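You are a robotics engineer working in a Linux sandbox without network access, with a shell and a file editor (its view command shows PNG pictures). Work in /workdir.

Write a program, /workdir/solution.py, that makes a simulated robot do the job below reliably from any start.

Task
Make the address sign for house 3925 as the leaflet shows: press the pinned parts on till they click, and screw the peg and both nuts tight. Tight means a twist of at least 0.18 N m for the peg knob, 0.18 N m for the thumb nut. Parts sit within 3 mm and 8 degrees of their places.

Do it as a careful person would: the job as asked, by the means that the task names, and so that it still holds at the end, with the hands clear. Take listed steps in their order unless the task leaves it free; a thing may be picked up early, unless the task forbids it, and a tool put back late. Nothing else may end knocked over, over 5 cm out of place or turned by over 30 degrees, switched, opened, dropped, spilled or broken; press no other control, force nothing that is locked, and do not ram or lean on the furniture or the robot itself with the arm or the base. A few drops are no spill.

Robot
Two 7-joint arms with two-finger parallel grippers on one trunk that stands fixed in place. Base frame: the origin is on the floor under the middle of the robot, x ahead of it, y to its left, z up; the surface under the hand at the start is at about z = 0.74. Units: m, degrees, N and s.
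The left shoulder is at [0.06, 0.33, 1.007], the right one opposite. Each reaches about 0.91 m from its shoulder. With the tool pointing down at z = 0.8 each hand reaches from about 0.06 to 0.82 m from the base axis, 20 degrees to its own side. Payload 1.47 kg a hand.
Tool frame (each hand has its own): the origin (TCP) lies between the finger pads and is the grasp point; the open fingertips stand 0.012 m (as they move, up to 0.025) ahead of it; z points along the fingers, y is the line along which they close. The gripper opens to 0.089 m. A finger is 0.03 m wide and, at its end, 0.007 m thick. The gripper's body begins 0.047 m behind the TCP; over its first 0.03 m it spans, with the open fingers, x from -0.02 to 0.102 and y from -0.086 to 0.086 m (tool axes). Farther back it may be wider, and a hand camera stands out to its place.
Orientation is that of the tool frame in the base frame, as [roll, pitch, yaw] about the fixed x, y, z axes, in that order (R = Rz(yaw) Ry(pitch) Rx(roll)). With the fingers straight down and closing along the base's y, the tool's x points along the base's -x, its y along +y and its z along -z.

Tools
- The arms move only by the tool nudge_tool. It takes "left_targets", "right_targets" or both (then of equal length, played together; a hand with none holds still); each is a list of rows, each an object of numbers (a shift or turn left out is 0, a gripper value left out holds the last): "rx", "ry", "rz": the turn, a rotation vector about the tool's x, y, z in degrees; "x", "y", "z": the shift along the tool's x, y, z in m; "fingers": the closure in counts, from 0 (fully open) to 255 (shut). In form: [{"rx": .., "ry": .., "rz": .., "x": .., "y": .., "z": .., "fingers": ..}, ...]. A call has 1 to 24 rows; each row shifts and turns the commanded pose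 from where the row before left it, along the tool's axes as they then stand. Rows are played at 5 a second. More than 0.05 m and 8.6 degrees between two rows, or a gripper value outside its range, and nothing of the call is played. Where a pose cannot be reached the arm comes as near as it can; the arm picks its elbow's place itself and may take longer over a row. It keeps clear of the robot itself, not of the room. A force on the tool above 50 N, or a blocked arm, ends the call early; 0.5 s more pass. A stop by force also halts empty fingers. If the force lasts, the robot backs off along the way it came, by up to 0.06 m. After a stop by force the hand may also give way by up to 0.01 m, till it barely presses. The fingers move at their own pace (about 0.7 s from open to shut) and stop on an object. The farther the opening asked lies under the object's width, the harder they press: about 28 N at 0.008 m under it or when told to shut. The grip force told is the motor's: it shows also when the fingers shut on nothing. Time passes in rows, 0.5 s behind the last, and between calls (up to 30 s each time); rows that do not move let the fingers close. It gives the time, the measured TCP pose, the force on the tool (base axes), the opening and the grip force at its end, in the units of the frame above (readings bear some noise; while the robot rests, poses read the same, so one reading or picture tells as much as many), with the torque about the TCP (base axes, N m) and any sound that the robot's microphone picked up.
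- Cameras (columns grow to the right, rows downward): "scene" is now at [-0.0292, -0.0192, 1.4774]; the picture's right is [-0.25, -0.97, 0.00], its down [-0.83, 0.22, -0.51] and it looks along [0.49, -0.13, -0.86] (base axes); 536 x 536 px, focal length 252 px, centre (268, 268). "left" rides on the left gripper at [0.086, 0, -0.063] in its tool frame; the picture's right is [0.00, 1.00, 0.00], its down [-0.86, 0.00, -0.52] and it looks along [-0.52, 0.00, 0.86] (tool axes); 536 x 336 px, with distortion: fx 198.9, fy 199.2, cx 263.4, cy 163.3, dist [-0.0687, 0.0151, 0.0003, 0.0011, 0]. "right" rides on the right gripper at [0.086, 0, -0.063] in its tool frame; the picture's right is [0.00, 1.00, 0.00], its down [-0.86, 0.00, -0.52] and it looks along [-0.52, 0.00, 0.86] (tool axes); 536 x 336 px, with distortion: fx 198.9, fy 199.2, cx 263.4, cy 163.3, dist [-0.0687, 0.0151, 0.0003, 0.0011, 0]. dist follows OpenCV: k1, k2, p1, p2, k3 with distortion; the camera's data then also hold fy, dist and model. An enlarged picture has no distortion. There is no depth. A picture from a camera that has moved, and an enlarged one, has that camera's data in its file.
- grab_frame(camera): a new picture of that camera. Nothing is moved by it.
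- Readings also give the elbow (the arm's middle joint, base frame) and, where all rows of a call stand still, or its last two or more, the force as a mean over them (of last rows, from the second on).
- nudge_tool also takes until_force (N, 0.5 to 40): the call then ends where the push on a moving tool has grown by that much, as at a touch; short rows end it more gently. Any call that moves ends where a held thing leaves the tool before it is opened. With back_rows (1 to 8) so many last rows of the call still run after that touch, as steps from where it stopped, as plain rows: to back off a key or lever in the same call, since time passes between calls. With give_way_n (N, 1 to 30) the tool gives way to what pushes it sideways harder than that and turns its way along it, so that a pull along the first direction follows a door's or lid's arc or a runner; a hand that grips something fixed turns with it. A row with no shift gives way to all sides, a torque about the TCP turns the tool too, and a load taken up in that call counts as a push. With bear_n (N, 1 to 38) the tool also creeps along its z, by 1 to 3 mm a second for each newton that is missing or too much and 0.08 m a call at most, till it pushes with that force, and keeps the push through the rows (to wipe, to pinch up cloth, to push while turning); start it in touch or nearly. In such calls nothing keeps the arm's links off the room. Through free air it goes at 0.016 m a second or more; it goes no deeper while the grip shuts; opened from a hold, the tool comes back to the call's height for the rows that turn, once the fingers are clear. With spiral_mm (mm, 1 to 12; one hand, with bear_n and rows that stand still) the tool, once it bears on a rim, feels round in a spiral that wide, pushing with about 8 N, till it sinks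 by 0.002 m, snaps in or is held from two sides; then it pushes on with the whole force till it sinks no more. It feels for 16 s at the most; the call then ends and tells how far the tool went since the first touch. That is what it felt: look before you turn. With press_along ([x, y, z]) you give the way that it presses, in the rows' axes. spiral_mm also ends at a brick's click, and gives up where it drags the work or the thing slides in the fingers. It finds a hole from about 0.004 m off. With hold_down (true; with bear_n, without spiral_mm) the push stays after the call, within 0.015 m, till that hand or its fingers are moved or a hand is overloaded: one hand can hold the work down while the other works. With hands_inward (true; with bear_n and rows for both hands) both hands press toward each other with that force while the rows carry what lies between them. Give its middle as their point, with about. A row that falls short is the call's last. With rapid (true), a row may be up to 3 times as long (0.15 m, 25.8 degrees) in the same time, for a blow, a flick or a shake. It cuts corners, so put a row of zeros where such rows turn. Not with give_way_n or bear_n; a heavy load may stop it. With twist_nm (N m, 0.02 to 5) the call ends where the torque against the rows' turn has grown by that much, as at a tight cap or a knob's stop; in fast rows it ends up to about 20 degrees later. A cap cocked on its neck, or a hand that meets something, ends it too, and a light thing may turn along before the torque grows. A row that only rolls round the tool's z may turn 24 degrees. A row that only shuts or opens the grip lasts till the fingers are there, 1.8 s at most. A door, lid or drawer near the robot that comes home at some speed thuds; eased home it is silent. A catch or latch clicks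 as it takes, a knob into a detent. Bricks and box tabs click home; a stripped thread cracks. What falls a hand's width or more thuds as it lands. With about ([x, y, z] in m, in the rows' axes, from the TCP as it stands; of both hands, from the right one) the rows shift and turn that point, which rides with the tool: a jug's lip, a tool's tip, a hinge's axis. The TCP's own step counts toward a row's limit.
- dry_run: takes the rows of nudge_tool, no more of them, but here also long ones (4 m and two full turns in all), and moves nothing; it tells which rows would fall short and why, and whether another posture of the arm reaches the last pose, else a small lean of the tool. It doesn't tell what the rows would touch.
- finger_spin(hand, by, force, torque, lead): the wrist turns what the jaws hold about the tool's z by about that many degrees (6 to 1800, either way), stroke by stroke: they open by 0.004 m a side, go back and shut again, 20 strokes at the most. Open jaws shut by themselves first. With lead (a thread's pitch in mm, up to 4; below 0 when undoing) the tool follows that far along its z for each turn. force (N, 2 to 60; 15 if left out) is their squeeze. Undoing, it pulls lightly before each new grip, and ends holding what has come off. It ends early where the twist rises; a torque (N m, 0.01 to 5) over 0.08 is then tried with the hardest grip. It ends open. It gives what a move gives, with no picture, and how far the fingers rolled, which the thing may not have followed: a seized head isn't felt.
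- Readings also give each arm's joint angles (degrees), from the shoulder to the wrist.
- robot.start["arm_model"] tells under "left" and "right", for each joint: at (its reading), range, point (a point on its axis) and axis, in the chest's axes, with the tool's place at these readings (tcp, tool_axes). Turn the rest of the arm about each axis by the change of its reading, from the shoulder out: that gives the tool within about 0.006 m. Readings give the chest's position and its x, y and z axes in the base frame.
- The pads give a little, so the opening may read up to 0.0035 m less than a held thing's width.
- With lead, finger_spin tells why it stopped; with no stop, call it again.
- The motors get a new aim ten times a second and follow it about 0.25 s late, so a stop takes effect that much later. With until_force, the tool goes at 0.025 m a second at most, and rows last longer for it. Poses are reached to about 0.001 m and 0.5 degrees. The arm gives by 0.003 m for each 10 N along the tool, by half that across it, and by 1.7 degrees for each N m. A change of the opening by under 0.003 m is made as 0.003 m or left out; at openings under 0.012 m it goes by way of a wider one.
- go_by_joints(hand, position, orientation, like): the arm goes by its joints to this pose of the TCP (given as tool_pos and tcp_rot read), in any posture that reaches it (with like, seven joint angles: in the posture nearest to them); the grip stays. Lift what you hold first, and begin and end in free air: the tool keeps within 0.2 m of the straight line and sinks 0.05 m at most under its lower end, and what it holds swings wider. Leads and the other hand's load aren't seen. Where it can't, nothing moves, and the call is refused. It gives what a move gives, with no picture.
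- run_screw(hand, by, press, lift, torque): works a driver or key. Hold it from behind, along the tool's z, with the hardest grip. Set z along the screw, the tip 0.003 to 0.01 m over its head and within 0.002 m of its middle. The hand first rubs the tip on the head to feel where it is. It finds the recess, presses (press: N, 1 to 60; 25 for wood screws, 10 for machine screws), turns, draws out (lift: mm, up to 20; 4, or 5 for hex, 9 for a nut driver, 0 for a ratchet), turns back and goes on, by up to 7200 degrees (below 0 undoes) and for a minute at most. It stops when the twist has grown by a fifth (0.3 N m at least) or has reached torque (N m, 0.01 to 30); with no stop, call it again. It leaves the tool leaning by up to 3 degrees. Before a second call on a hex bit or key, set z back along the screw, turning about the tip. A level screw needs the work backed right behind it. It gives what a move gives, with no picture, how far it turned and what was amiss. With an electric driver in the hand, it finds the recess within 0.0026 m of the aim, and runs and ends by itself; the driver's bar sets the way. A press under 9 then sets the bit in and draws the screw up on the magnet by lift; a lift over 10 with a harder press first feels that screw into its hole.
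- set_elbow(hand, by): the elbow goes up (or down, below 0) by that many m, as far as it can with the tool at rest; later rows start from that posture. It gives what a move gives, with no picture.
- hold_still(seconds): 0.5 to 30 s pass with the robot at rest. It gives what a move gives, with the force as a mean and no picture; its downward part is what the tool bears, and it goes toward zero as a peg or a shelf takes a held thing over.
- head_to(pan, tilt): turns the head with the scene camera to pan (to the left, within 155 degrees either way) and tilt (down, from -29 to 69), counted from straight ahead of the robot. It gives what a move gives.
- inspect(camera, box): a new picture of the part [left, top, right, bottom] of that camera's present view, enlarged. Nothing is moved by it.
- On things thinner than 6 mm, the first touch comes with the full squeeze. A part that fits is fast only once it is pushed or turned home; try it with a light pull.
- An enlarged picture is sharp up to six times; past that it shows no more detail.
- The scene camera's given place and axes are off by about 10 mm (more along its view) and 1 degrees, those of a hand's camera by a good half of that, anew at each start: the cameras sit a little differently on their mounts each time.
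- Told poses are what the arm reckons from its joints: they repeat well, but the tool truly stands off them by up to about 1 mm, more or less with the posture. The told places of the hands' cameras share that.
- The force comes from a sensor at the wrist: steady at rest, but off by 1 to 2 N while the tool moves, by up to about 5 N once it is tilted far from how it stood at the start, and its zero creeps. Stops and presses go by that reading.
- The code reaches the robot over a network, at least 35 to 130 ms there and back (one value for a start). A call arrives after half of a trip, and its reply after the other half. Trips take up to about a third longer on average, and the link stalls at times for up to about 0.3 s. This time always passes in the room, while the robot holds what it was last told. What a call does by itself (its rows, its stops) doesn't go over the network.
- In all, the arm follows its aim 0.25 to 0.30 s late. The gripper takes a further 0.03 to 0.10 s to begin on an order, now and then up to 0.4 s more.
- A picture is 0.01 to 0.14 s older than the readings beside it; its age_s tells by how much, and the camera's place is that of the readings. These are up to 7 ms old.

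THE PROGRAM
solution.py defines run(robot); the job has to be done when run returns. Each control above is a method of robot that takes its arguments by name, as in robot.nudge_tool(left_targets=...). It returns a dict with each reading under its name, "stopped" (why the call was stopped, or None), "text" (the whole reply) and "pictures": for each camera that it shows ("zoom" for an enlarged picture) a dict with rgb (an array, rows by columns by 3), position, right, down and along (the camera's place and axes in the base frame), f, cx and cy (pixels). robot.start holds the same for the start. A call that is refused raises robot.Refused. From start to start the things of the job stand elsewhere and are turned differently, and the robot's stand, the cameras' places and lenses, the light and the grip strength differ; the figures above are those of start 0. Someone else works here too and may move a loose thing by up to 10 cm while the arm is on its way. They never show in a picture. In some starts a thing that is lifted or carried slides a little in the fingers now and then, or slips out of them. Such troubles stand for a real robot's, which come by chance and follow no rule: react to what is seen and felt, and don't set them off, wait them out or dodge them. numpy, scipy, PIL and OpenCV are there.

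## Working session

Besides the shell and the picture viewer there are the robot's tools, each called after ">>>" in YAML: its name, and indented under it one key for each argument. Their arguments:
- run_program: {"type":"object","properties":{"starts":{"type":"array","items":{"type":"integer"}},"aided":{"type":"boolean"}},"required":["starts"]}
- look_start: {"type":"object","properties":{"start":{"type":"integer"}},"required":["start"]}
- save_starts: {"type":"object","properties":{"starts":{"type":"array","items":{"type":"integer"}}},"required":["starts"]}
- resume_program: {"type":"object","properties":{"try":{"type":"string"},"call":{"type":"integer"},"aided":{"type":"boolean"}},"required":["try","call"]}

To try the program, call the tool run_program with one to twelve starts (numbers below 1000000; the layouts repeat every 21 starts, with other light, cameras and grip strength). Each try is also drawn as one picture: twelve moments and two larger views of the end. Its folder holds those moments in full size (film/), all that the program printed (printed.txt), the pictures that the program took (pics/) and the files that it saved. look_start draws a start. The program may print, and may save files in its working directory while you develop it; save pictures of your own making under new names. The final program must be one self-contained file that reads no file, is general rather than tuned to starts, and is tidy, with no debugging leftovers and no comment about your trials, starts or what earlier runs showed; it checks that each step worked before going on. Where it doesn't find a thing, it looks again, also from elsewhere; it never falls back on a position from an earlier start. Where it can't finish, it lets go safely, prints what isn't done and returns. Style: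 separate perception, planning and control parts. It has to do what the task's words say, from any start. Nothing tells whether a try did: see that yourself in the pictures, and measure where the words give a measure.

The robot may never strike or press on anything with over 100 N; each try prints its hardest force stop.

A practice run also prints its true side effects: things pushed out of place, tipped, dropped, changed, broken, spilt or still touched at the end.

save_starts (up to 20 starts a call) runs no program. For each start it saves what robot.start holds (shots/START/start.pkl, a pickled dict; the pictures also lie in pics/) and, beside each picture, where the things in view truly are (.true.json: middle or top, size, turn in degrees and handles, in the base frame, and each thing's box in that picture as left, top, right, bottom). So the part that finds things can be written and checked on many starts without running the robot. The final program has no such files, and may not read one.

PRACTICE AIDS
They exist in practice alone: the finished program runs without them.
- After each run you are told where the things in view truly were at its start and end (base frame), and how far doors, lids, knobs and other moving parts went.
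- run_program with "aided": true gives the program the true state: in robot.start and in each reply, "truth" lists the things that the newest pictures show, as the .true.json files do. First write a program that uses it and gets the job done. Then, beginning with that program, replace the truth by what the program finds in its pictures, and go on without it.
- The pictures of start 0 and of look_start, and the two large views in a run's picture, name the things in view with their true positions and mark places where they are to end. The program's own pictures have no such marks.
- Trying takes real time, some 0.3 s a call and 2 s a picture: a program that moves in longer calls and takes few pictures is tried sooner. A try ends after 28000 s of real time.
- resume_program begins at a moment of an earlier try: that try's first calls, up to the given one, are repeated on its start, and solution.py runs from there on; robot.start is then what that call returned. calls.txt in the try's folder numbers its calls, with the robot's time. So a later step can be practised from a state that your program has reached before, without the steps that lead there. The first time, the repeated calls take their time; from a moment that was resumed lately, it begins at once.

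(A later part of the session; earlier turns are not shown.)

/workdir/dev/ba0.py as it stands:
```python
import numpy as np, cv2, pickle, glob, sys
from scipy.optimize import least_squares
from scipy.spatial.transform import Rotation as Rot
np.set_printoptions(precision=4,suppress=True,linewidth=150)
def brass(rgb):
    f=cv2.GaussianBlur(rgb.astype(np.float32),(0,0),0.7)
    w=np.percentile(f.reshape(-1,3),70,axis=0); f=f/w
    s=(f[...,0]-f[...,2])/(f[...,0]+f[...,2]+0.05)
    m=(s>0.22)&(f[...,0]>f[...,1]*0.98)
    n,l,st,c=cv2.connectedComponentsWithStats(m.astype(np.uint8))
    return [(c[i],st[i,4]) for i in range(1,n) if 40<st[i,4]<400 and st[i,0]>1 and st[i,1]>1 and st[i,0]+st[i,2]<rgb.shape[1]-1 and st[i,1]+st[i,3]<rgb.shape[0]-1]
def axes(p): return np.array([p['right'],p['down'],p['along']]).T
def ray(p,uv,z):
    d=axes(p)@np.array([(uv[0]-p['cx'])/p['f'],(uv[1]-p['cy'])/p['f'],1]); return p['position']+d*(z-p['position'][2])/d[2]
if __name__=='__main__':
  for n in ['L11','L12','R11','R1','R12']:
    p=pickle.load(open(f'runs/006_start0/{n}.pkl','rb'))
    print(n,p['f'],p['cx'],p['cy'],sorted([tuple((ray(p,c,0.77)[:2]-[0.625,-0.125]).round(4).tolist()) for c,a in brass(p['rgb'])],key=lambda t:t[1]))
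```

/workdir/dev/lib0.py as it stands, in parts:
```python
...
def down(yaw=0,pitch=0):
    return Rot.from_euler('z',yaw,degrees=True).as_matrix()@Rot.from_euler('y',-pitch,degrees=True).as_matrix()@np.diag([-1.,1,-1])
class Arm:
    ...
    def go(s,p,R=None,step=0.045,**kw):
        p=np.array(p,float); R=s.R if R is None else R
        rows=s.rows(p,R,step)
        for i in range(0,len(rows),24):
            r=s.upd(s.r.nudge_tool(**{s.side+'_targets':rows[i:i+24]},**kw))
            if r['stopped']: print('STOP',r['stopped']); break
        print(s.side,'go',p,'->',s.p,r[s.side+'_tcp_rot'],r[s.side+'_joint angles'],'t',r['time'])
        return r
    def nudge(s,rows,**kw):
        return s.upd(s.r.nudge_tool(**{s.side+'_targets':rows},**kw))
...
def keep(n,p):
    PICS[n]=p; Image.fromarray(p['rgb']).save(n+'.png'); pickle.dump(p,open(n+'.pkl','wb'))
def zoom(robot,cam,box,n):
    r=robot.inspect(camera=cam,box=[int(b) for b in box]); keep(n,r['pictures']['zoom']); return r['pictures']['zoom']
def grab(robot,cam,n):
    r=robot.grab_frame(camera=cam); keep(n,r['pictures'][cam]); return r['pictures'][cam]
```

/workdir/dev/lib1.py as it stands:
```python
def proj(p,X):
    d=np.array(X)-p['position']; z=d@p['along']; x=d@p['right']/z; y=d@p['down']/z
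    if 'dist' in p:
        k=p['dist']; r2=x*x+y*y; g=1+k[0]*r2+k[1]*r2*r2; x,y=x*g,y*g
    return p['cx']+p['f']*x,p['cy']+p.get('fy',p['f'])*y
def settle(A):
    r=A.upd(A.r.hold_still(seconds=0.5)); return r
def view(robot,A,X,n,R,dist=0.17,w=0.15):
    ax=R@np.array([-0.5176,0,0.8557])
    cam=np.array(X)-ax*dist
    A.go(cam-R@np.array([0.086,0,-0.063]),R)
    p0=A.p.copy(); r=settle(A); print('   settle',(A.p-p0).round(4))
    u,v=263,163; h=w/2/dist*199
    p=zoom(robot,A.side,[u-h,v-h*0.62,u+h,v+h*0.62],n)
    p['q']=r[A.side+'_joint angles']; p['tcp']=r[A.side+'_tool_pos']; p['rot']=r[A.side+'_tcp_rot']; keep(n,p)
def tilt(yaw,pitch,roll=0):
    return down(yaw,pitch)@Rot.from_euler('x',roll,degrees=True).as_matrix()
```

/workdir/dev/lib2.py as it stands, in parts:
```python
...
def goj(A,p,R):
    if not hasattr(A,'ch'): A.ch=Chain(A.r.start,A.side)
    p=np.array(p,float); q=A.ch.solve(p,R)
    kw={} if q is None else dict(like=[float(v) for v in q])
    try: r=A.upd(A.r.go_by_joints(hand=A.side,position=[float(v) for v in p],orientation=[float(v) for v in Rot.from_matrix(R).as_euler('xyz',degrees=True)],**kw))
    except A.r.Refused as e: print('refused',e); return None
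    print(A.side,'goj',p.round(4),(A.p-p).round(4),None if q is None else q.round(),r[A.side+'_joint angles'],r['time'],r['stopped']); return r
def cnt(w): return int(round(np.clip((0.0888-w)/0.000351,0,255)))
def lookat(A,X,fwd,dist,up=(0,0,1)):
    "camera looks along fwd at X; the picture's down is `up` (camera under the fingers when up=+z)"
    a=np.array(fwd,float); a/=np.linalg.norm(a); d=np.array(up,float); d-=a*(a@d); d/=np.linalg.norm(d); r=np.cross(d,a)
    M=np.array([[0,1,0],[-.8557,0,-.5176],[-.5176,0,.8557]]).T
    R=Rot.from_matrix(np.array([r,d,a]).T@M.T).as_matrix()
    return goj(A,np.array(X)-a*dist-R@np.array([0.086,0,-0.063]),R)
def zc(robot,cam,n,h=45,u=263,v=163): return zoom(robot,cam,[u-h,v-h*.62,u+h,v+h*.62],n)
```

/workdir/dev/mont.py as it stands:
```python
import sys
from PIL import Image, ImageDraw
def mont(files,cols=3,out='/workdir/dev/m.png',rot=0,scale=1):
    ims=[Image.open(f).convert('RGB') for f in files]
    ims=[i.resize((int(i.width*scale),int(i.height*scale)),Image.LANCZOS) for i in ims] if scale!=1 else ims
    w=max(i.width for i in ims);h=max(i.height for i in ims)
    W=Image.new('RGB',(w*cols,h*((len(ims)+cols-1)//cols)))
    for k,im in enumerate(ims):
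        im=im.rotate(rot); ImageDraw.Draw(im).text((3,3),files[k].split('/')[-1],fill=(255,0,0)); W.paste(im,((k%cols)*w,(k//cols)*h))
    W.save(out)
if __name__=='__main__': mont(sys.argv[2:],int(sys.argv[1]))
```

View /workdir/dev/m.png

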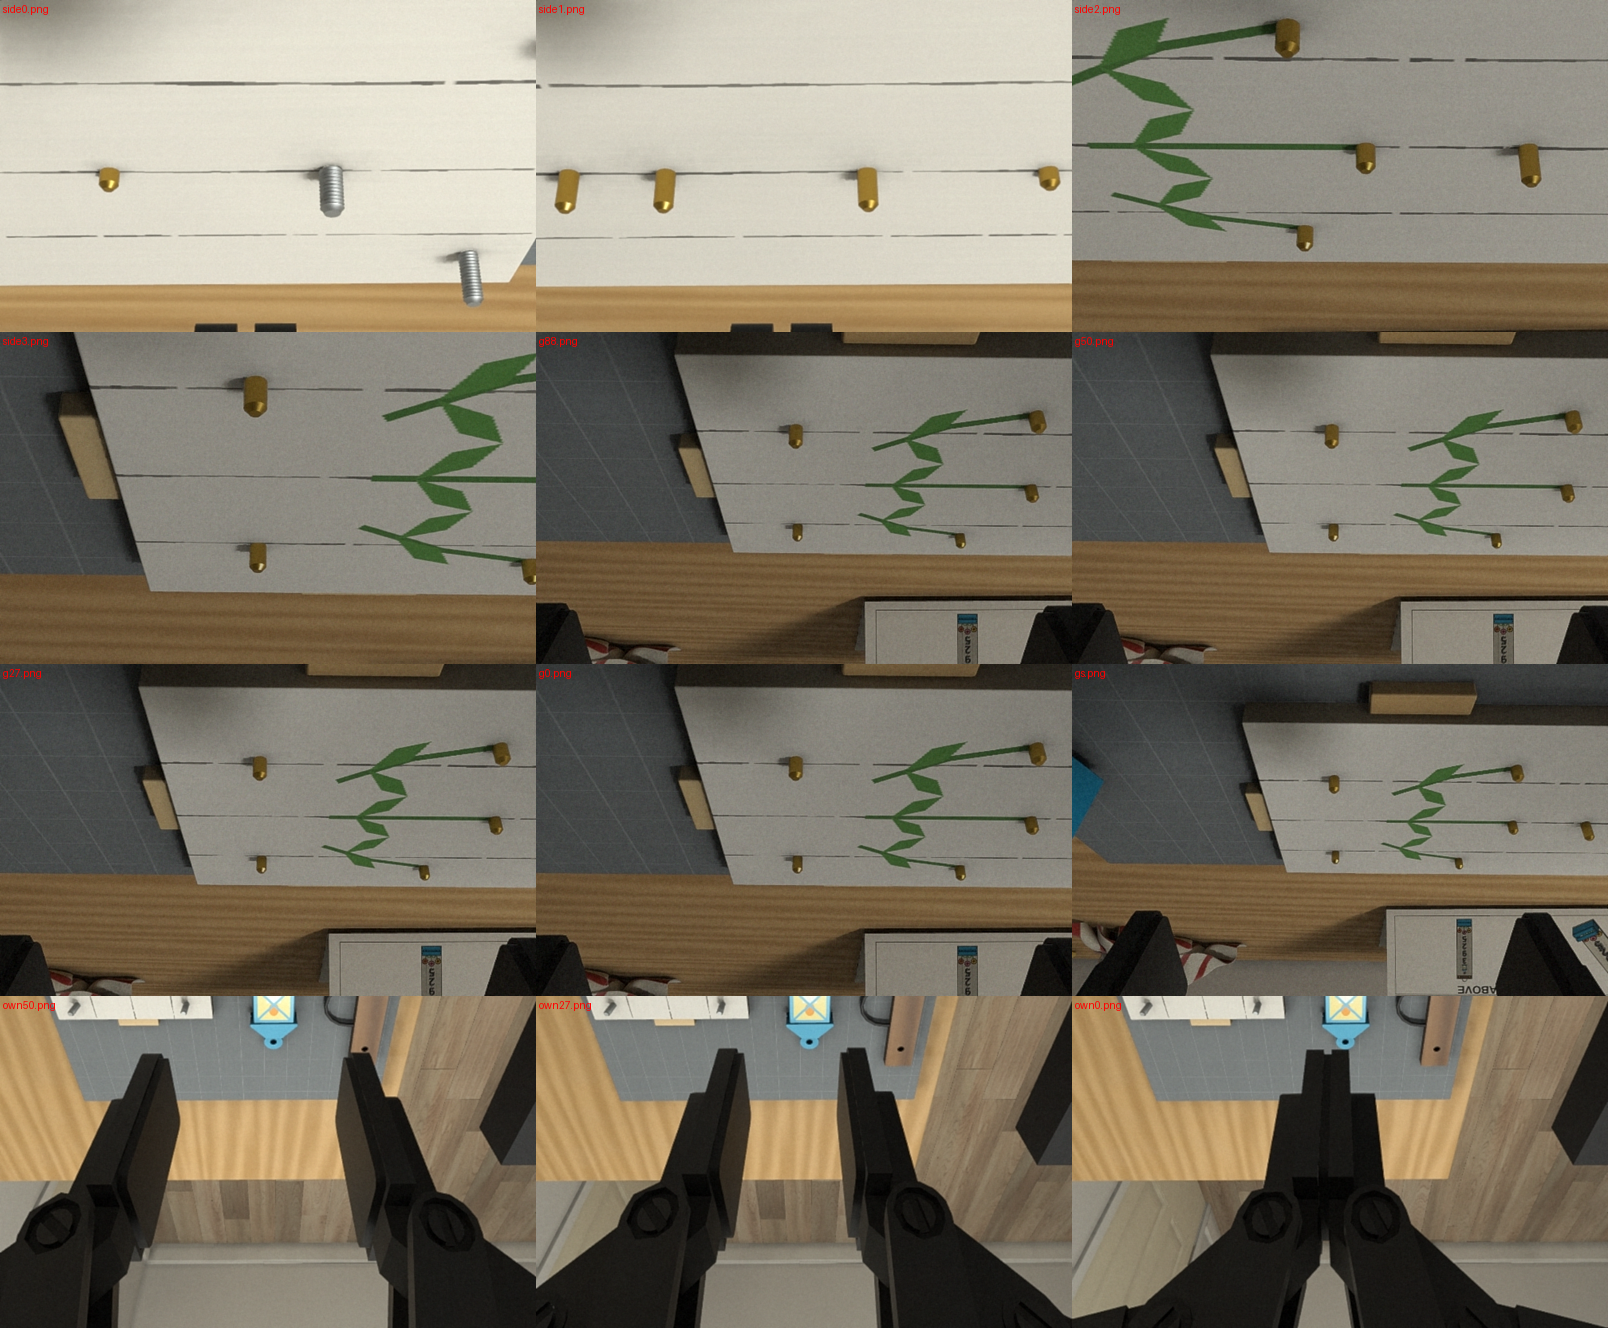

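```bash
cd /workdir; cat > dev/lib3.py <<'E'
def tip(w): return np.interp(w,[0,.0128,.028,.0408,.056,.07,.0888],[.0245,.0253,.0253,.0243,.022,.0188,.0123])
def pick(A,x,y,yaw,w,z=0.757,under=0.008):
    goj(A,[x,y,0.86],down(yaw)); A.nudge([dict(fingers=cnt(w+0.014))]); A.go([x,y,z+tip(w)],down(yaw),step=0.02)
    r=A.nudge([dict(fingers=cnt(w-under))]+[{}]*3); print('grip',w,r[A.side+'_finger_gap'],r[A.side+'_grip_force'],r[A.side+'_contact_force'])
    A.nudge([dict(z=-0.02)]*5)
def put(A,x,y,yaw,w,z=0.757):
    goj(A,[x,y,0.86],down(yaw)); A.go([x,y,z+tip(w)+0.006],down(yaw),step=0.02); A.nudge([dict(z=0.002)]*6,until_force=3)
    A.nudge([dict(fingers=cnt(w+0.014))]); A.nudge([dict(z=-0.025)]*4)
E
cat dev/lib0.py dev/lib1.py dev/lib2.py dev/lib3.py > solution.py; cat >> solution.py <<'E'
def show(robot,A,B,n,wid=45):
    s=1 if A.side=='left' else -1
    C=np.array([0.5,0,1.0])
    goj(A,C+[0,0,0.02],down(0)); settle(A); grab(robot,A.side,n+'_own_w'); zoom(robot,A.side,[170,150,360,270],n+'_own')
    p=zc(robot,B.side,n+'_side',wid); p['tcp']=A.p; p['R']=A.R; keep(n+'_side',p)
    R=Rot.from_euler('x',-s*70,degrees=True).as_matrix()@down(0)
    goj(A,C-R[:,2]*0.02,R); settle(A); p=zc(robot,B.side,n+'_under',wid); p['tcp']=A.p; p['R']=A.R; keep(n+'_under',p)
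    goj(A,C+[0,0,0.02],down(s*90)); settle(A); p=zc(robot,B.side,n+'_side2',wid); p['tcp']=A.p; p['R']=A.R; keep(n+'_side2',p)
def run(robot):
    np.set_printoptions(suppress=True)
    L=Arm(robot,'left'); Rr=Arm(robot,'right')
    lookat(Rr,[0.5,0,1.0],[0,1,0],0.25); settle(Rr)
    goj(L,[0.5,0,0.96],down(90))
    for w in (0.0888,0.05,0.027,0):
        L.nudge([dict(fingers=cnt(w))]*4); p=zc(robot,'right',f'g{int(w*1000)}',125); p['tcp']=L.p; p['R']=L.R; keep(f'g{int(w*1000)}',p)
    goj(L,[0.5,0,0.96],down(0)); p=zc(robot,'right','gs',150); p['tcp']=L.p; p['R']=L.R; keep('gs',p)
    for n,x,y,yaw,w in [('lantern',0.49,0.165,90,0.04),('peg',0.393,0.05,0,0.026),('nut',0.419,-0.066,0,0.026),('five',0.486,0.06,90,0.04),('batten',0.393,0.17,90,0.026)]:
        pick(L,x,y,yaw,w); show(robot,L,Rr,n,70 if n=='batten' else 45); put(L,x,y,yaw,w)
    goj(Rr,[0.4,-0.35,1.0],down(0)); lookat(L,[0.5,0,1.0],[0,-1,0],0.25); settle(L)
    for n,x,y,yaw,w in [('daisy',0.482,-0.405,-90,0.04),('slat',0.424,-0.478,-87,0.026)]:
        pick(Rr,x,y,yaw,w); show(robot,Rr,L,n,70 if n=='slat' else 45); put(Rr,x,y,yaw,w)
E
```

```text
(no output)
```

>>> run_program:
  starts: [0]

```text
start 0: the program ran to its end; ended at 203 s after 163 calls; force stops 0; side effects: none; picture: runs/008_start0/film.png
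truly, at the start (base frame, m): lantern ornament middle [0.49, 0.179, 0.765], turned -90.0 degrees; hanger batten middle [0.411, 0.17, 0.76], turned -180.0 degrees; planter frame middle [0.582, -0.593, 0.784], turned 18.0 degrees; planter slat middle [0.409, -0.24, 0.759], turned -22.0 degrees; planter slat middle [0.424, -0.478, 0.759], turned 3.0 degrees; digit five middle [0.486, 0.06, 0.76], turned -90.0 degrees; digit three middle [0.486, -0.037, 0.76], turned -90.0 degrees; digit two middle [0.485, -0.134, 0.76], turned -90.0 degrees; digit nine middle [0.485, -0.231, 0.76], turned -90.0 degrees; wooden daisy middle [0.482, -0.325, 0.762], turned -90.0 degrees; wooden daisy middle [0.482, -0.405, 0.762], turned -90.0 degrees; wooden daisy middle [0.482, -0.485, 0.762], turned -90.0 degrees; peg knob middle [0.393, 0.05, 0.771], turned -49.0 degrees; thumb nut middle [0.419, -0.066, 0.764], turned 73.0 degrees; thumb nut middle [0.354, -0.032, 0.752], turned -54.0 degrees; project board middle [0.54, -0.13, 0.751], turned -90.0 degrees
truly, at the end (base frame, m): lantern ornament middle [0.489, 0.18, 0.765], turned -90.0 degrees; hanger batten middle [0.409, 0.17, 0.76], turned 180.0 degrees; planter frame middle [0.582, -0.593, 0.784], turned 18.0 degrees; planter slat middle [0.409, -0.24, 0.759], turned -22.0 degrees; planter slat middle [0.425, -0.478, 0.76], turned 3.0 degrees; digit five middle [0.486, 0.059, 0.76], turned -90.0 degrees; digit three middle [0.486, -0.037, 0.76], turned -90.0 degrees; digit two middle [0.485, -0.134, 0.76], turned -90.0 degrees; digit nine middle [0.485, -0.231, 0.76], turned -90.0 degrees; wooden daisy middle [0.482, -0.325, 0.762], turned -90.0 degrees; wooden daisy middle [0.483, -0.404, 0.762], turned -90.0 degrees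; wooden daisy middle [0.482, -0.485, 0.762], turned -90.0 degrees; peg knob middle [0.394, 0.05, 0.771], turned -48.0 degrees; thumb nut middle [0.419, -0.066, 0.764], turned 73.0 degrees; thumb nut middle [0.354, -0.032, 0.752], turned -54.0 degrees; project board middle [0.54, -0.13, 0.751], turned -90.0 degrees
ft goj [0.393 0.17  0.86 ] [ 0.0003 -0.0008  0.0002] [ 26. -10.   0. 147.  -0.  43. -64.] [25.1, -9.4, 0.7, 146.3, 0.0, 43.1, -64.4] 139.0 None
left go [0.393  0.17   0.7883] -> [0.3929 0.1699 0.7876] [-180.0, 0.1, -90.1] [24.8, 1.8, 0.9, 149.6, -0.2, 28.6, -64.2] t 140.4
right goj [ 0.4  -0.35  1.  ] [-0.0002 -0.0002  0.0001] None [-63.9, -42.6, 47.1, 134.8, 30.3, 79.1, 148.0] 147.2 None
left goj [0.5    0.1516 1.041 ] [0.0005 0.     0.0001] [ -2.  -3.  -0. 123.  61.  77.  63.] [8.0, -3.0, -10.1, 123.0, 61.1, 76.2, 63.1] 150.5 None
right goj [ 0.482 -0.405  0.86 ] [-0.0003 -0.0001  0.0002] [ -10.    1.   -0.  135.    0.   44. -100.] [-19.3, 1.2, 9.2, 134.7, -0.2, 44.2, -100.2] 157.2 None
right go [ 0.482     -0.405      0.7813625] -> [ 0.4827 -0.4051  0.7819] [179.8, 0.0, 89.7] [-18.6, 11.9, 8.3, 137.6, -3.3, 30.6, -97.3] t 159.8
grip 0.04 0.0404 27.4 [0.2, -0.3, 0.3]
right goj [0.5  0.   1.02] [0.     0.0004 0.    ] [  37.   14.    0.   90.   -0.   75. -143.] [37.5, 14.3, -0.6, 90.2, 0.1, 75.4, -143.1] 165.2 None
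refused it found no way there; nothing moved
right goj [0.5  0.   1.02] [-0.0006 -0.0002 -0.0005] [ 37.  14.   0.  90.  -0.  75. -53.] [38.6, 14.3, -1.9, 90.4, 0.5, 75.5, -53.5] 171.1 None
right goj [ 0.482 -0.405  0.86 ] [-0.0005 -0.0002 -0.0005] [ -10.    1.   -0.  135.    0.   44. -100.] [-2.1, 1.2, -8.0, 134.7, 0.1, 44.1, -100.2] 174.4 None
right go [ 0.482     -0.405      0.7873625] -> [ 0.4829 -0.4042  0.7877] [-179.9, 0.1, 90.1] [-2.5, 11.0, -7.3, 137.3, 2.5, 31.9, -101.9] t 175.8
right goj [ 0.424 -0.478  0.86 ] [-0.0003 -0.0003  0.    ] [ -22.   -5.   -0.  142.    0.   43. -115.] [-20.3, -5.1, -2.0, 141.9, 0.2, 43.2, -115.5] 180.9 None
right go [ 0.424  -0.478   0.7823] -> [ 0.424  -0.4779  0.7812] [-179.9, -0.1, 93.0] [-19.9, 6.5, -2.2, 144.9, 0.6, 28.7, -115.6] t 183.3
grip 0.026 0.026 22.0 [0.0, -0.3, 0.2]
right goj [0.5  0.   1.02] [-0.0003  0.0004  0.0002] [  37.   14.    0.   90.   -0.   75. -143.] [37.6, 14.1, -0.8, 90.6, 0.3, 75.1, -143.1] 188.4 None
refused it found no way there; nothing moved
right goj [0.5  0.   1.02] [ 0.0001 -0.0001  0.    ] [ 37.  14.   0.  90.  -0.  75. -53.] [38.6, 14.3, -2.0, 90.3, 0.5, 75.4, -53.5] 194.4 None
right goj [ 0.424 -0.478  0.86 ] [-0.0002 -0.0007  0.    ] [ -22.   -5.   -0.  142.    0.   43. -115.] [-19.9, -5.0, -2.3, 141.7, -0.3, 43.5, -115.1] 198.0 None
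right go [ 0.424  -0.478   0.7883] -> [ 0.4242 -0.4774  0.788 ] [179.9, -0.1, 93.2] [-19.6, 5.4, -2.5, 144.9, 0.7, 29.6, -115.8] t 199.4
```

```bash
cd /workdir/runs/008_start0; grep -E 'grip|refus|STOP' printed.txt;  python3 ../../dev/mont.py 3 g88.png g50.png g27.png g0.png gs.png five_own_w.png {lantern,peg}_{side,side2,under}.png
```

```text
grip 0.04 0.038 16.0 [-0.4, -0.1, -0.3]
refused it found no way there; nothing moved
grip 0.026 0.026 21.4 [-0.2, -0.4, -0.1]
refused it found no way there; nothing moved
grip 0.026 0.0264 22.0 [-0.4, 0.1, 0.2]
refused it found no way there; nothing moved
grip 0.04 0.0396 21.6 [0.0, -0.3, 0.1]
refused it found no way there; nothing moved
grip 0.026 0.0281 23.2 [0.2, -0.2, -0.1]
refused it found no way there; nothing moved
grip 0.04 0.0404 27.4 [0.2, -0.3, 0.3]
refused it found no way there; nothing moved
grip 0.026 0.026 22.0 [0.0, -0.3, 0.2]
refused it found no way there; nothing moved
```

View /workdir/dev/m.png

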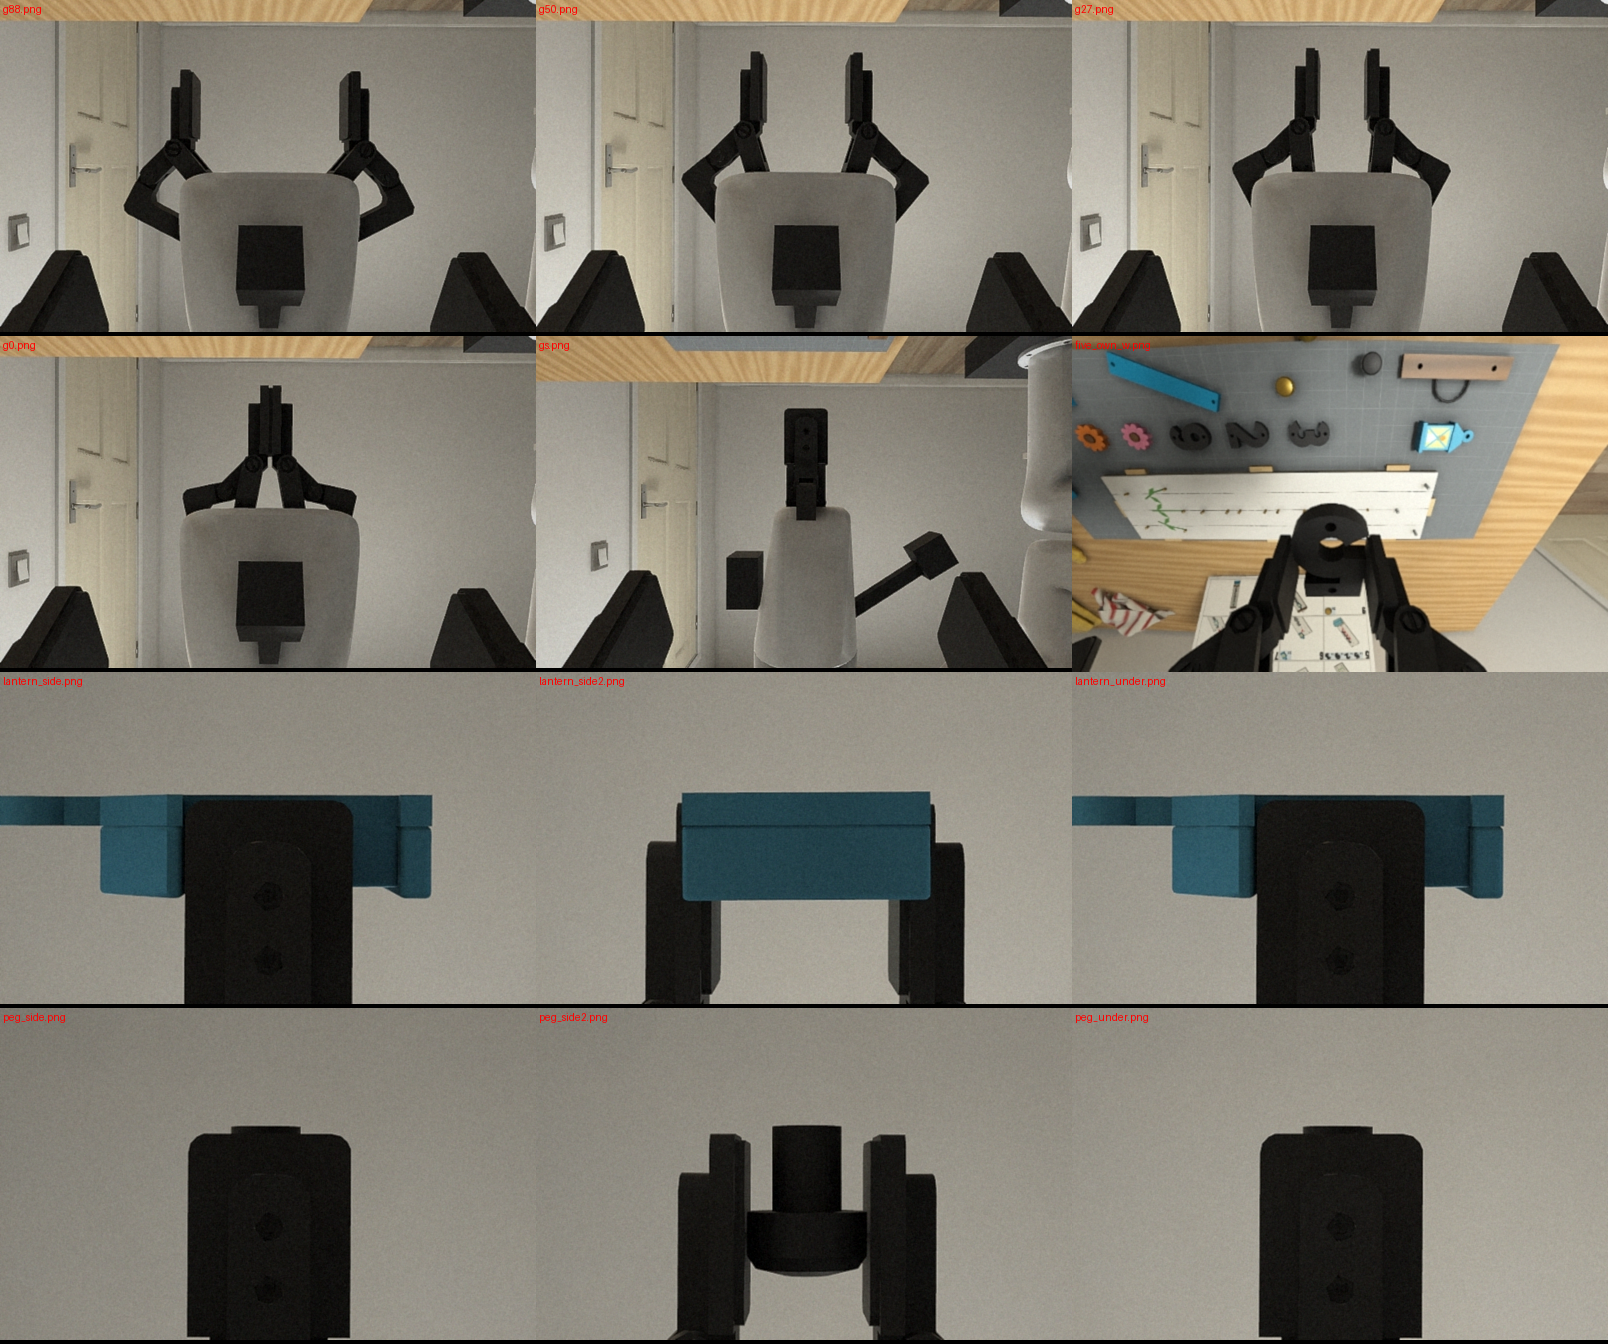

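```bash
cd /workdir/runs/008_start0; python3 ../../dev/mont.py 3 {nut,daisy}_side2.png batten_side2.png five_side2.png slat_side2.png batten_side.png {lantern,peg,nut,five,batten,daisy,slat}_own.png batten_own_w.png slat_own_w.png
```

```text
(no output)
```

View /workdir/dev/m.png

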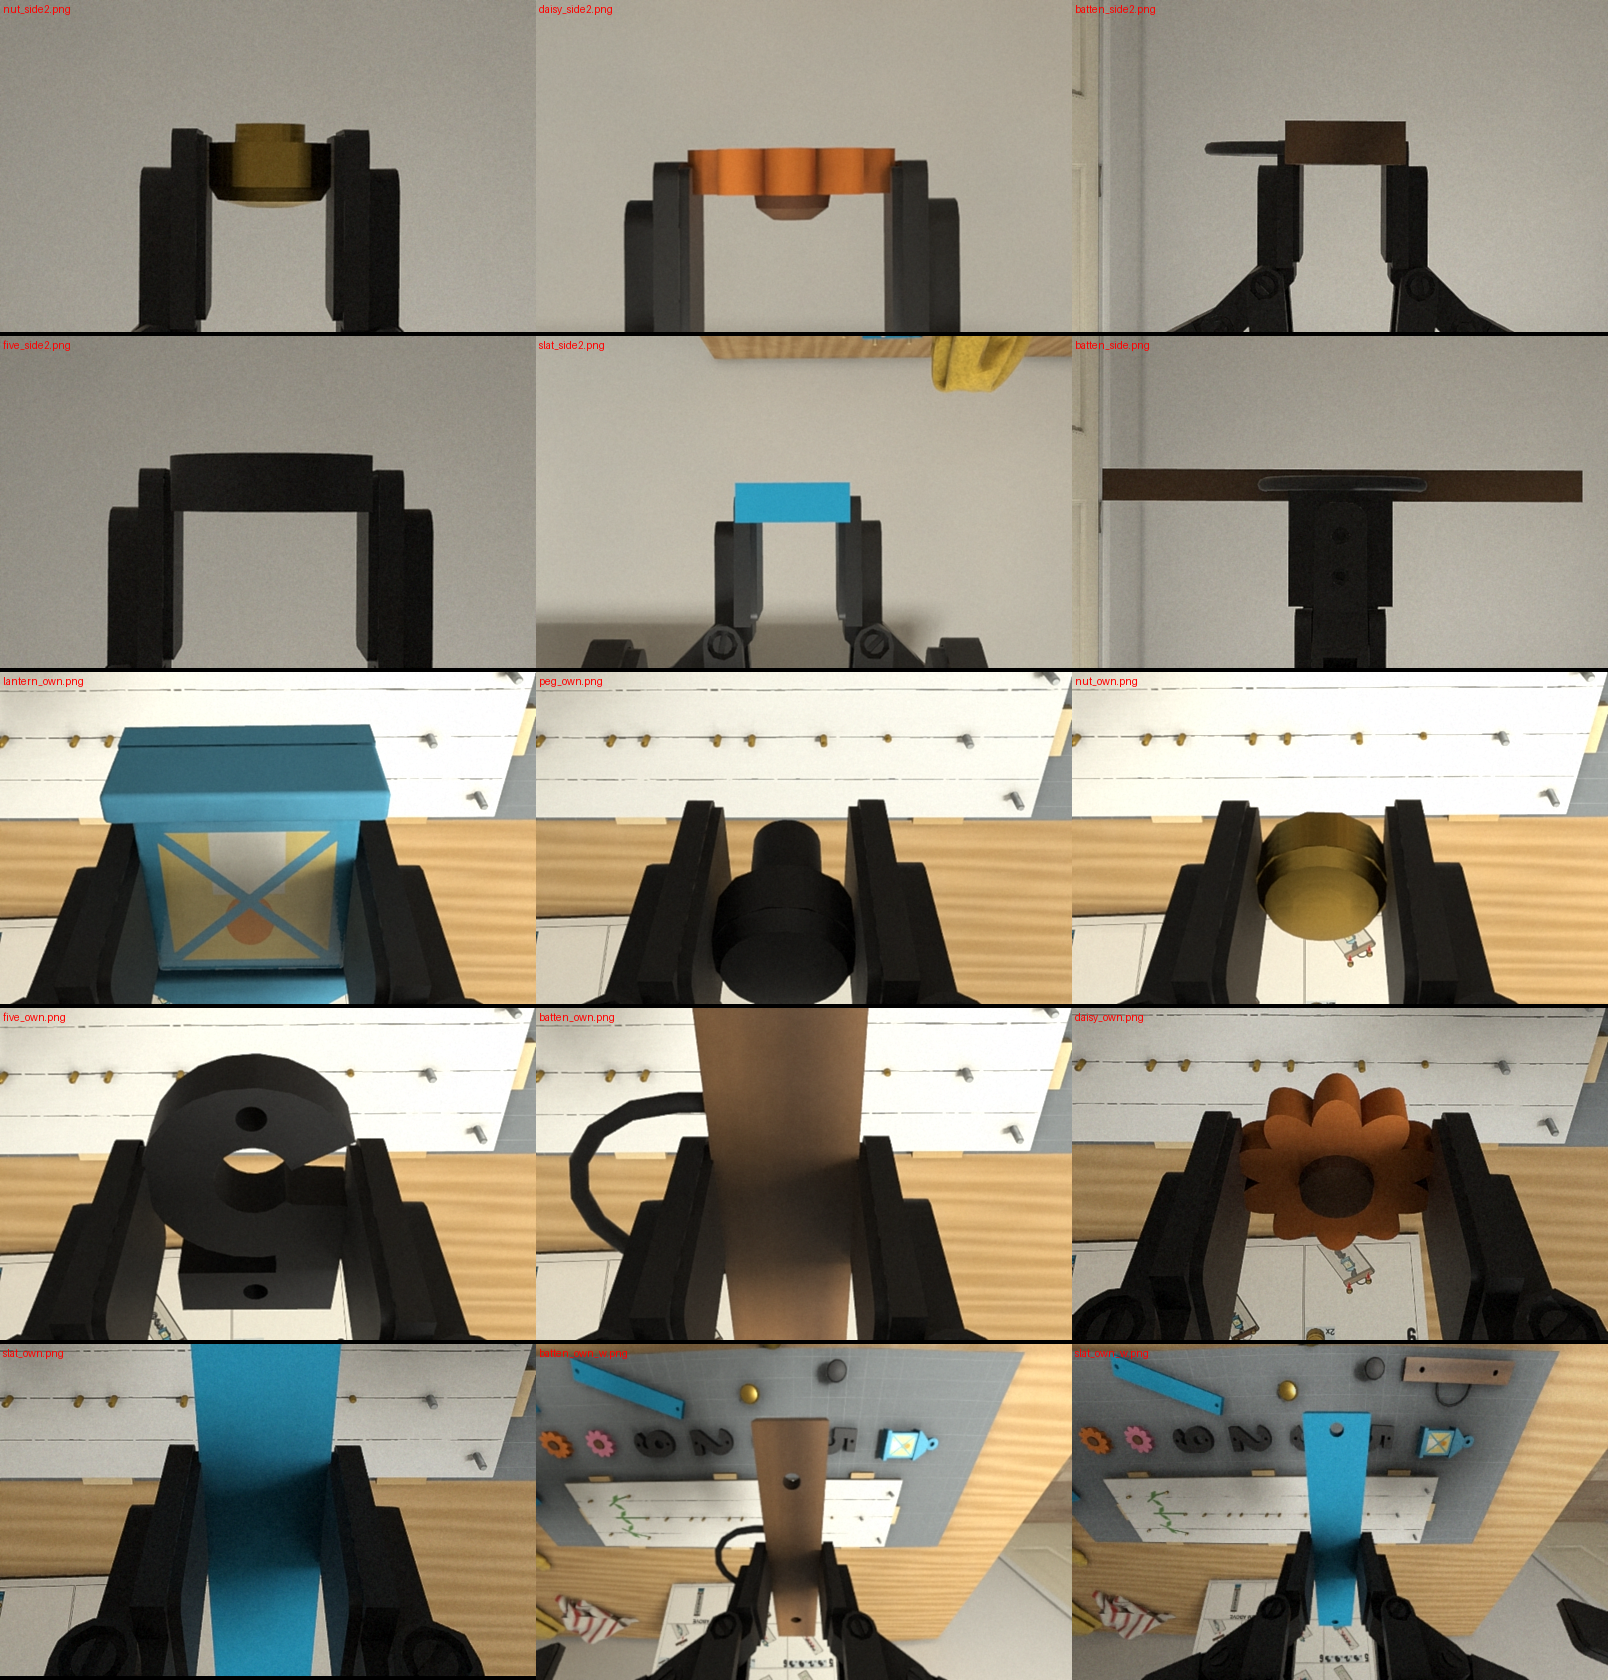

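```bash
cd /workdir; cat > dev/rect.py <<'E'
from ba0 import *
from PIL import Image
CAL={'L':np.array([3.7106,-3.5792,5.2648,-3.3152,-6.4756,8.0379])/1000,'R':np.array([-0.54,1.5435,0.9227,-7.7368,2.0413,-6.0455])/1000}
def cam(p,s):
    A=axes(p); k=CAL[s]; return A@Rot.from_rotvec(k[3:]).as_matrix(),p['position']+A@k[:3]
def prj(p,s,P):
    R,t=cam(p,s); d=(P-t)@R; return np.stack([p['cx']-.5+p['f']*d[...,0]/d[...,2],p['cy']-.5+p['f']*d[...,1]/d[...,2]],-1)
def rect(p,s,c,yaw,hw,hh,ppm,gain=1,grid=True):
    "picture x = part u (base x at yaw 0), picture up = part v (base y)"
    u,v=np.meshgrid(np.arange(-hw*ppm,hw*ppm+1)/ppm,-np.arange(-hh*ppm,hh*ppm+1)/ppm)
    a=np.radians(yaw); P=np.stack([c[0]+(u*np.cos(a)-v*np.sin(a))/1000,c[1]+(u*np.sin(a)+v*np.cos(a))/1000,0*u+c[2]],-1)
    m=prj(p,s,P).astype(np.float32); im=cv2.remap(p['rgb'],m[...,0],m[...,1],cv2.INTER_CUBIC)
    im=np.clip(im*float(gain),0,255).astype(np.uint8)
    if grid:
        o=im.copy()
        for k in range(-100,101,5):
            col=(255,0,0) if k==0 else (0,255,255) if k%10==0 else (255,255,0)
            cv2.line(o,(int((k+hw)*ppm),0),(int((k+hw)*ppm),9999),col,1); cv2.line(o,(0,int((hh-k)*ppm)),(9999,int((hh-k)*ppm)),col,1)
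        im=cv2.addWeighted(im,.7,o,.3,0)
    return im
L=lambda n,r='005':pickle.load(open(f'/workdir/runs/{r}_start0/{n}.pkl','rb'))
if __name__=='__main__':
    ims=[rect(L(n),s,[x,y,0.765],0,25,35,10,2.2) for n,s,x,y in [('three','L',.486,-.037),('nine','R',.485,-.231),('two','R',.485,-.134),('five','L',.486,.06)]]
    Image.fromarray(np.hstack(ims)).save('dev/m.png')
E
python3 dev/rect.py; python3 - <<'E'
import pickle,numpy as np
from scipy.spatial.transform import Rotation as Rot
np.set_printoptions(precision=4,suppress=True,linewidth=200)
for s in range(0,20,3):
    d=pickle.load(open(f'/workdir/shots/{s}/start.pkl','rb'))
    for h in('left','right'):
        p=d['pictures'][h]; R=Rot.from_euler('xyz',d[h+'_tcp_rot'],degrees=True).as_matrix()
        print(s,h,R.T@(p['position']-d[h+'_tool_pos']),R.T@p['along'],R.T@p['right'],p['f'],p['cx'],p['cy'],p['dist'][:2],p['rgb'].shape, d['pictures']['scene']['f'])
E
```

```text
0 left [ 0.0857 -0.0002 -0.0632] [-0.5161  0.0001  0.8566] [ 0.0002  1.     -0.    ] 198.9 263.4 163.3 [-0.0687  0.0151] (336, 536, 3) 251.5
0 right [ 0.0865  0.     -0.0632] [-0.5165  0.0003  0.8564] [ 0.0001  1.     -0.0003] 198.9 263.4 163.3 [-0.0687  0.0151] (336, 536, 3) 251.5
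3 left [ 0.0861 -0.0003 -0.0633] [-0.5164 -0.0006  0.8563] [0.0001 1.     0.0007] 198.9 263.4 163.3 [-0.0687  0.0151] (336, 536, 3) 274.3
3 right [ 0.0863  0.0001 -0.0632] [-0.516  -0.0007  0.8566] [-0.0013  1.      0.0001] 198.9 263.4 163.3 [-0.0687  0.0151] (336, 536, 3) 274.3
6 left [ 0.0862 -0.0002 -0.063 ] [-0.5165  0.0006  0.8563] [ 0.      1.     -0.0007] 198.9 263.4 163.3 [-0.0687  0.0151] (336, 536, 3) 203.7
6 right [ 0.0861  0.0002 -0.0634] [-0.5165  0.0008  0.8563] [ 0.0006  1.     -0.0005] 198.9 263.4 163.3 [-0.0687  0.0151] (336, 536, 3) 203.7
9 left [ 0.086  -0.0001 -0.0634] [-0.5176  0.0006  0.8556] [ 0.0007  1.     -0.0004] 198.9 263.4 163.3 [-0.0687  0.0151] (336, 536, 3) 272.2
9 right [ 0.0864  0.0003 -0.0631] [-0.5178 -0.      0.8556] [-0.      1.     -0.0001] 198.9 263.4 163.3 [-0.0687  0.0151] (336, 536, 3) 272.2
12 left [ 0.0864 -0.     -0.0634] [-0.5177  0.0002  0.8555] [0.0013 1.     0.0006] 198.9 263.4 163.3 [-0.0687  0.0151] (336, 536, 3) 239.6
12 right [ 0.0859 -0.0001 -0.0634] [-0.5174  0.0008  0.8557] [0.0018 1.     0.    ] 198.9 263.4 163.3 [-0.0687  0.0151] (336, 536, 3) 239.6
15 left [ 0.0862 -0.0003 -0.0633] [-0.5176 -0.001   0.8556] [0.0001 1.     0.0011] 198.9 263.4 163.3 [-0.0687  0.0151] (336, 536, 3) 238.2
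15 right [ 0.0861  0.0002 -0.0631] [-0.5175 -0.0002  0.8556] [0.001  1.     0.0007] 198.9 263.4 163.3 [-0.0687  0.0151] (336, 536, 3) 238.2
18 left [ 0.0861 -0.0001 -0.0633] [-0.517  -0.0015  0.856 ] [-0.0012  1.      0.0011] 198.9 263.4 163.3 [-0.0687  0.0151] (336, 536, 3) 209.7
18 right [ 0.0864  0.0002 -0.063 ] [-0.5174 -0.0007  0.8558] [0.0002 1.     0.0008] 198.9 263.4 163.3 [-0.0687  0.0151] (336, 536, 3) 209.7
```

View /workdir/dev/m.png

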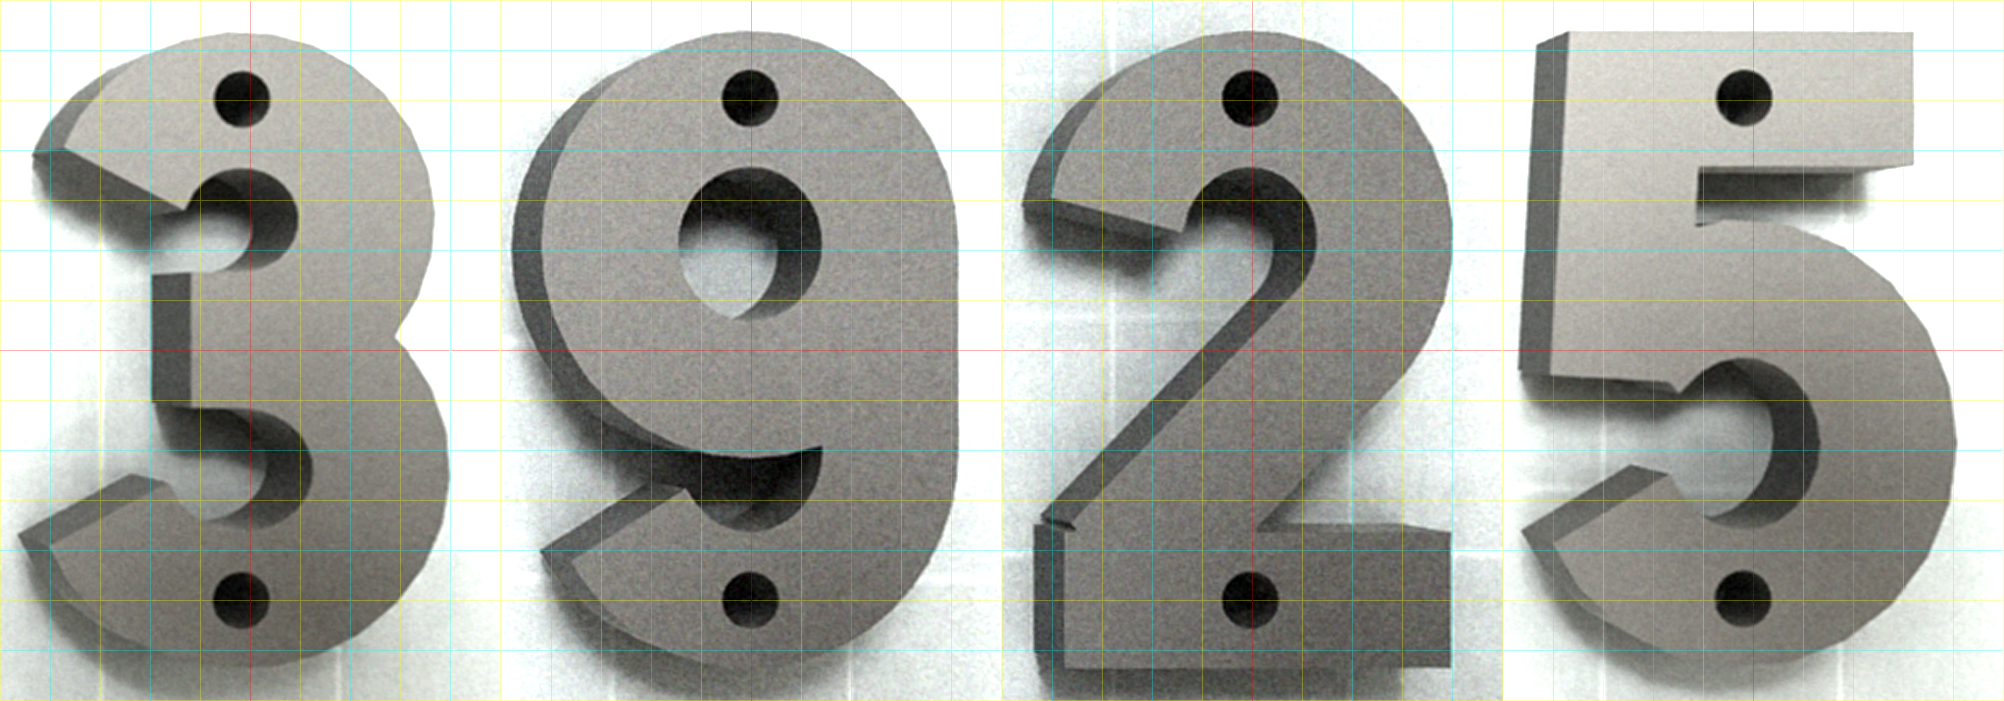

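```bash
cd /workdir; cat > dev/r2.py <<'E'
from rect import *
a=rect(L('lantern'),'L',[.49,.179,.775],0,26,50,9,1.1)
a2=rect(L('lantern'),'L',[.49,.179,.761],0,26,50,9,1.1)
b=rect(L('daisy'),'R',[.482,-.325,.764],0,25,25,9,1.2)
c=rect(L('nut'),'L',[.419,-.066,.771],0,25,25,9,1.0)
d=rect(L('batten'),'L',[.411,.17,.765],0,35,80,5.6,1.2)
e=rect(L('slat'),'R',[.409,-.24,.764],-22,18,80,5.6,1.2)
def pad(i,h=902): return np.pad(i,((0,h-i.shape[0]),(0,0),(0,0)))
print([i.shape for i in (a,a2,b,d,e)])
Image.fromarray(np.hstack([pad(a),pad(a2),pad(np.vstack([b,c])),pad(d),pad(e)])).save('dev/m.png')
E
python3 dev/r2.py
```

```text
[(901, 469, 3), (901, 469, 3), (451, 451, 3), (897, 393, 3), (897, 203, 3)]
```

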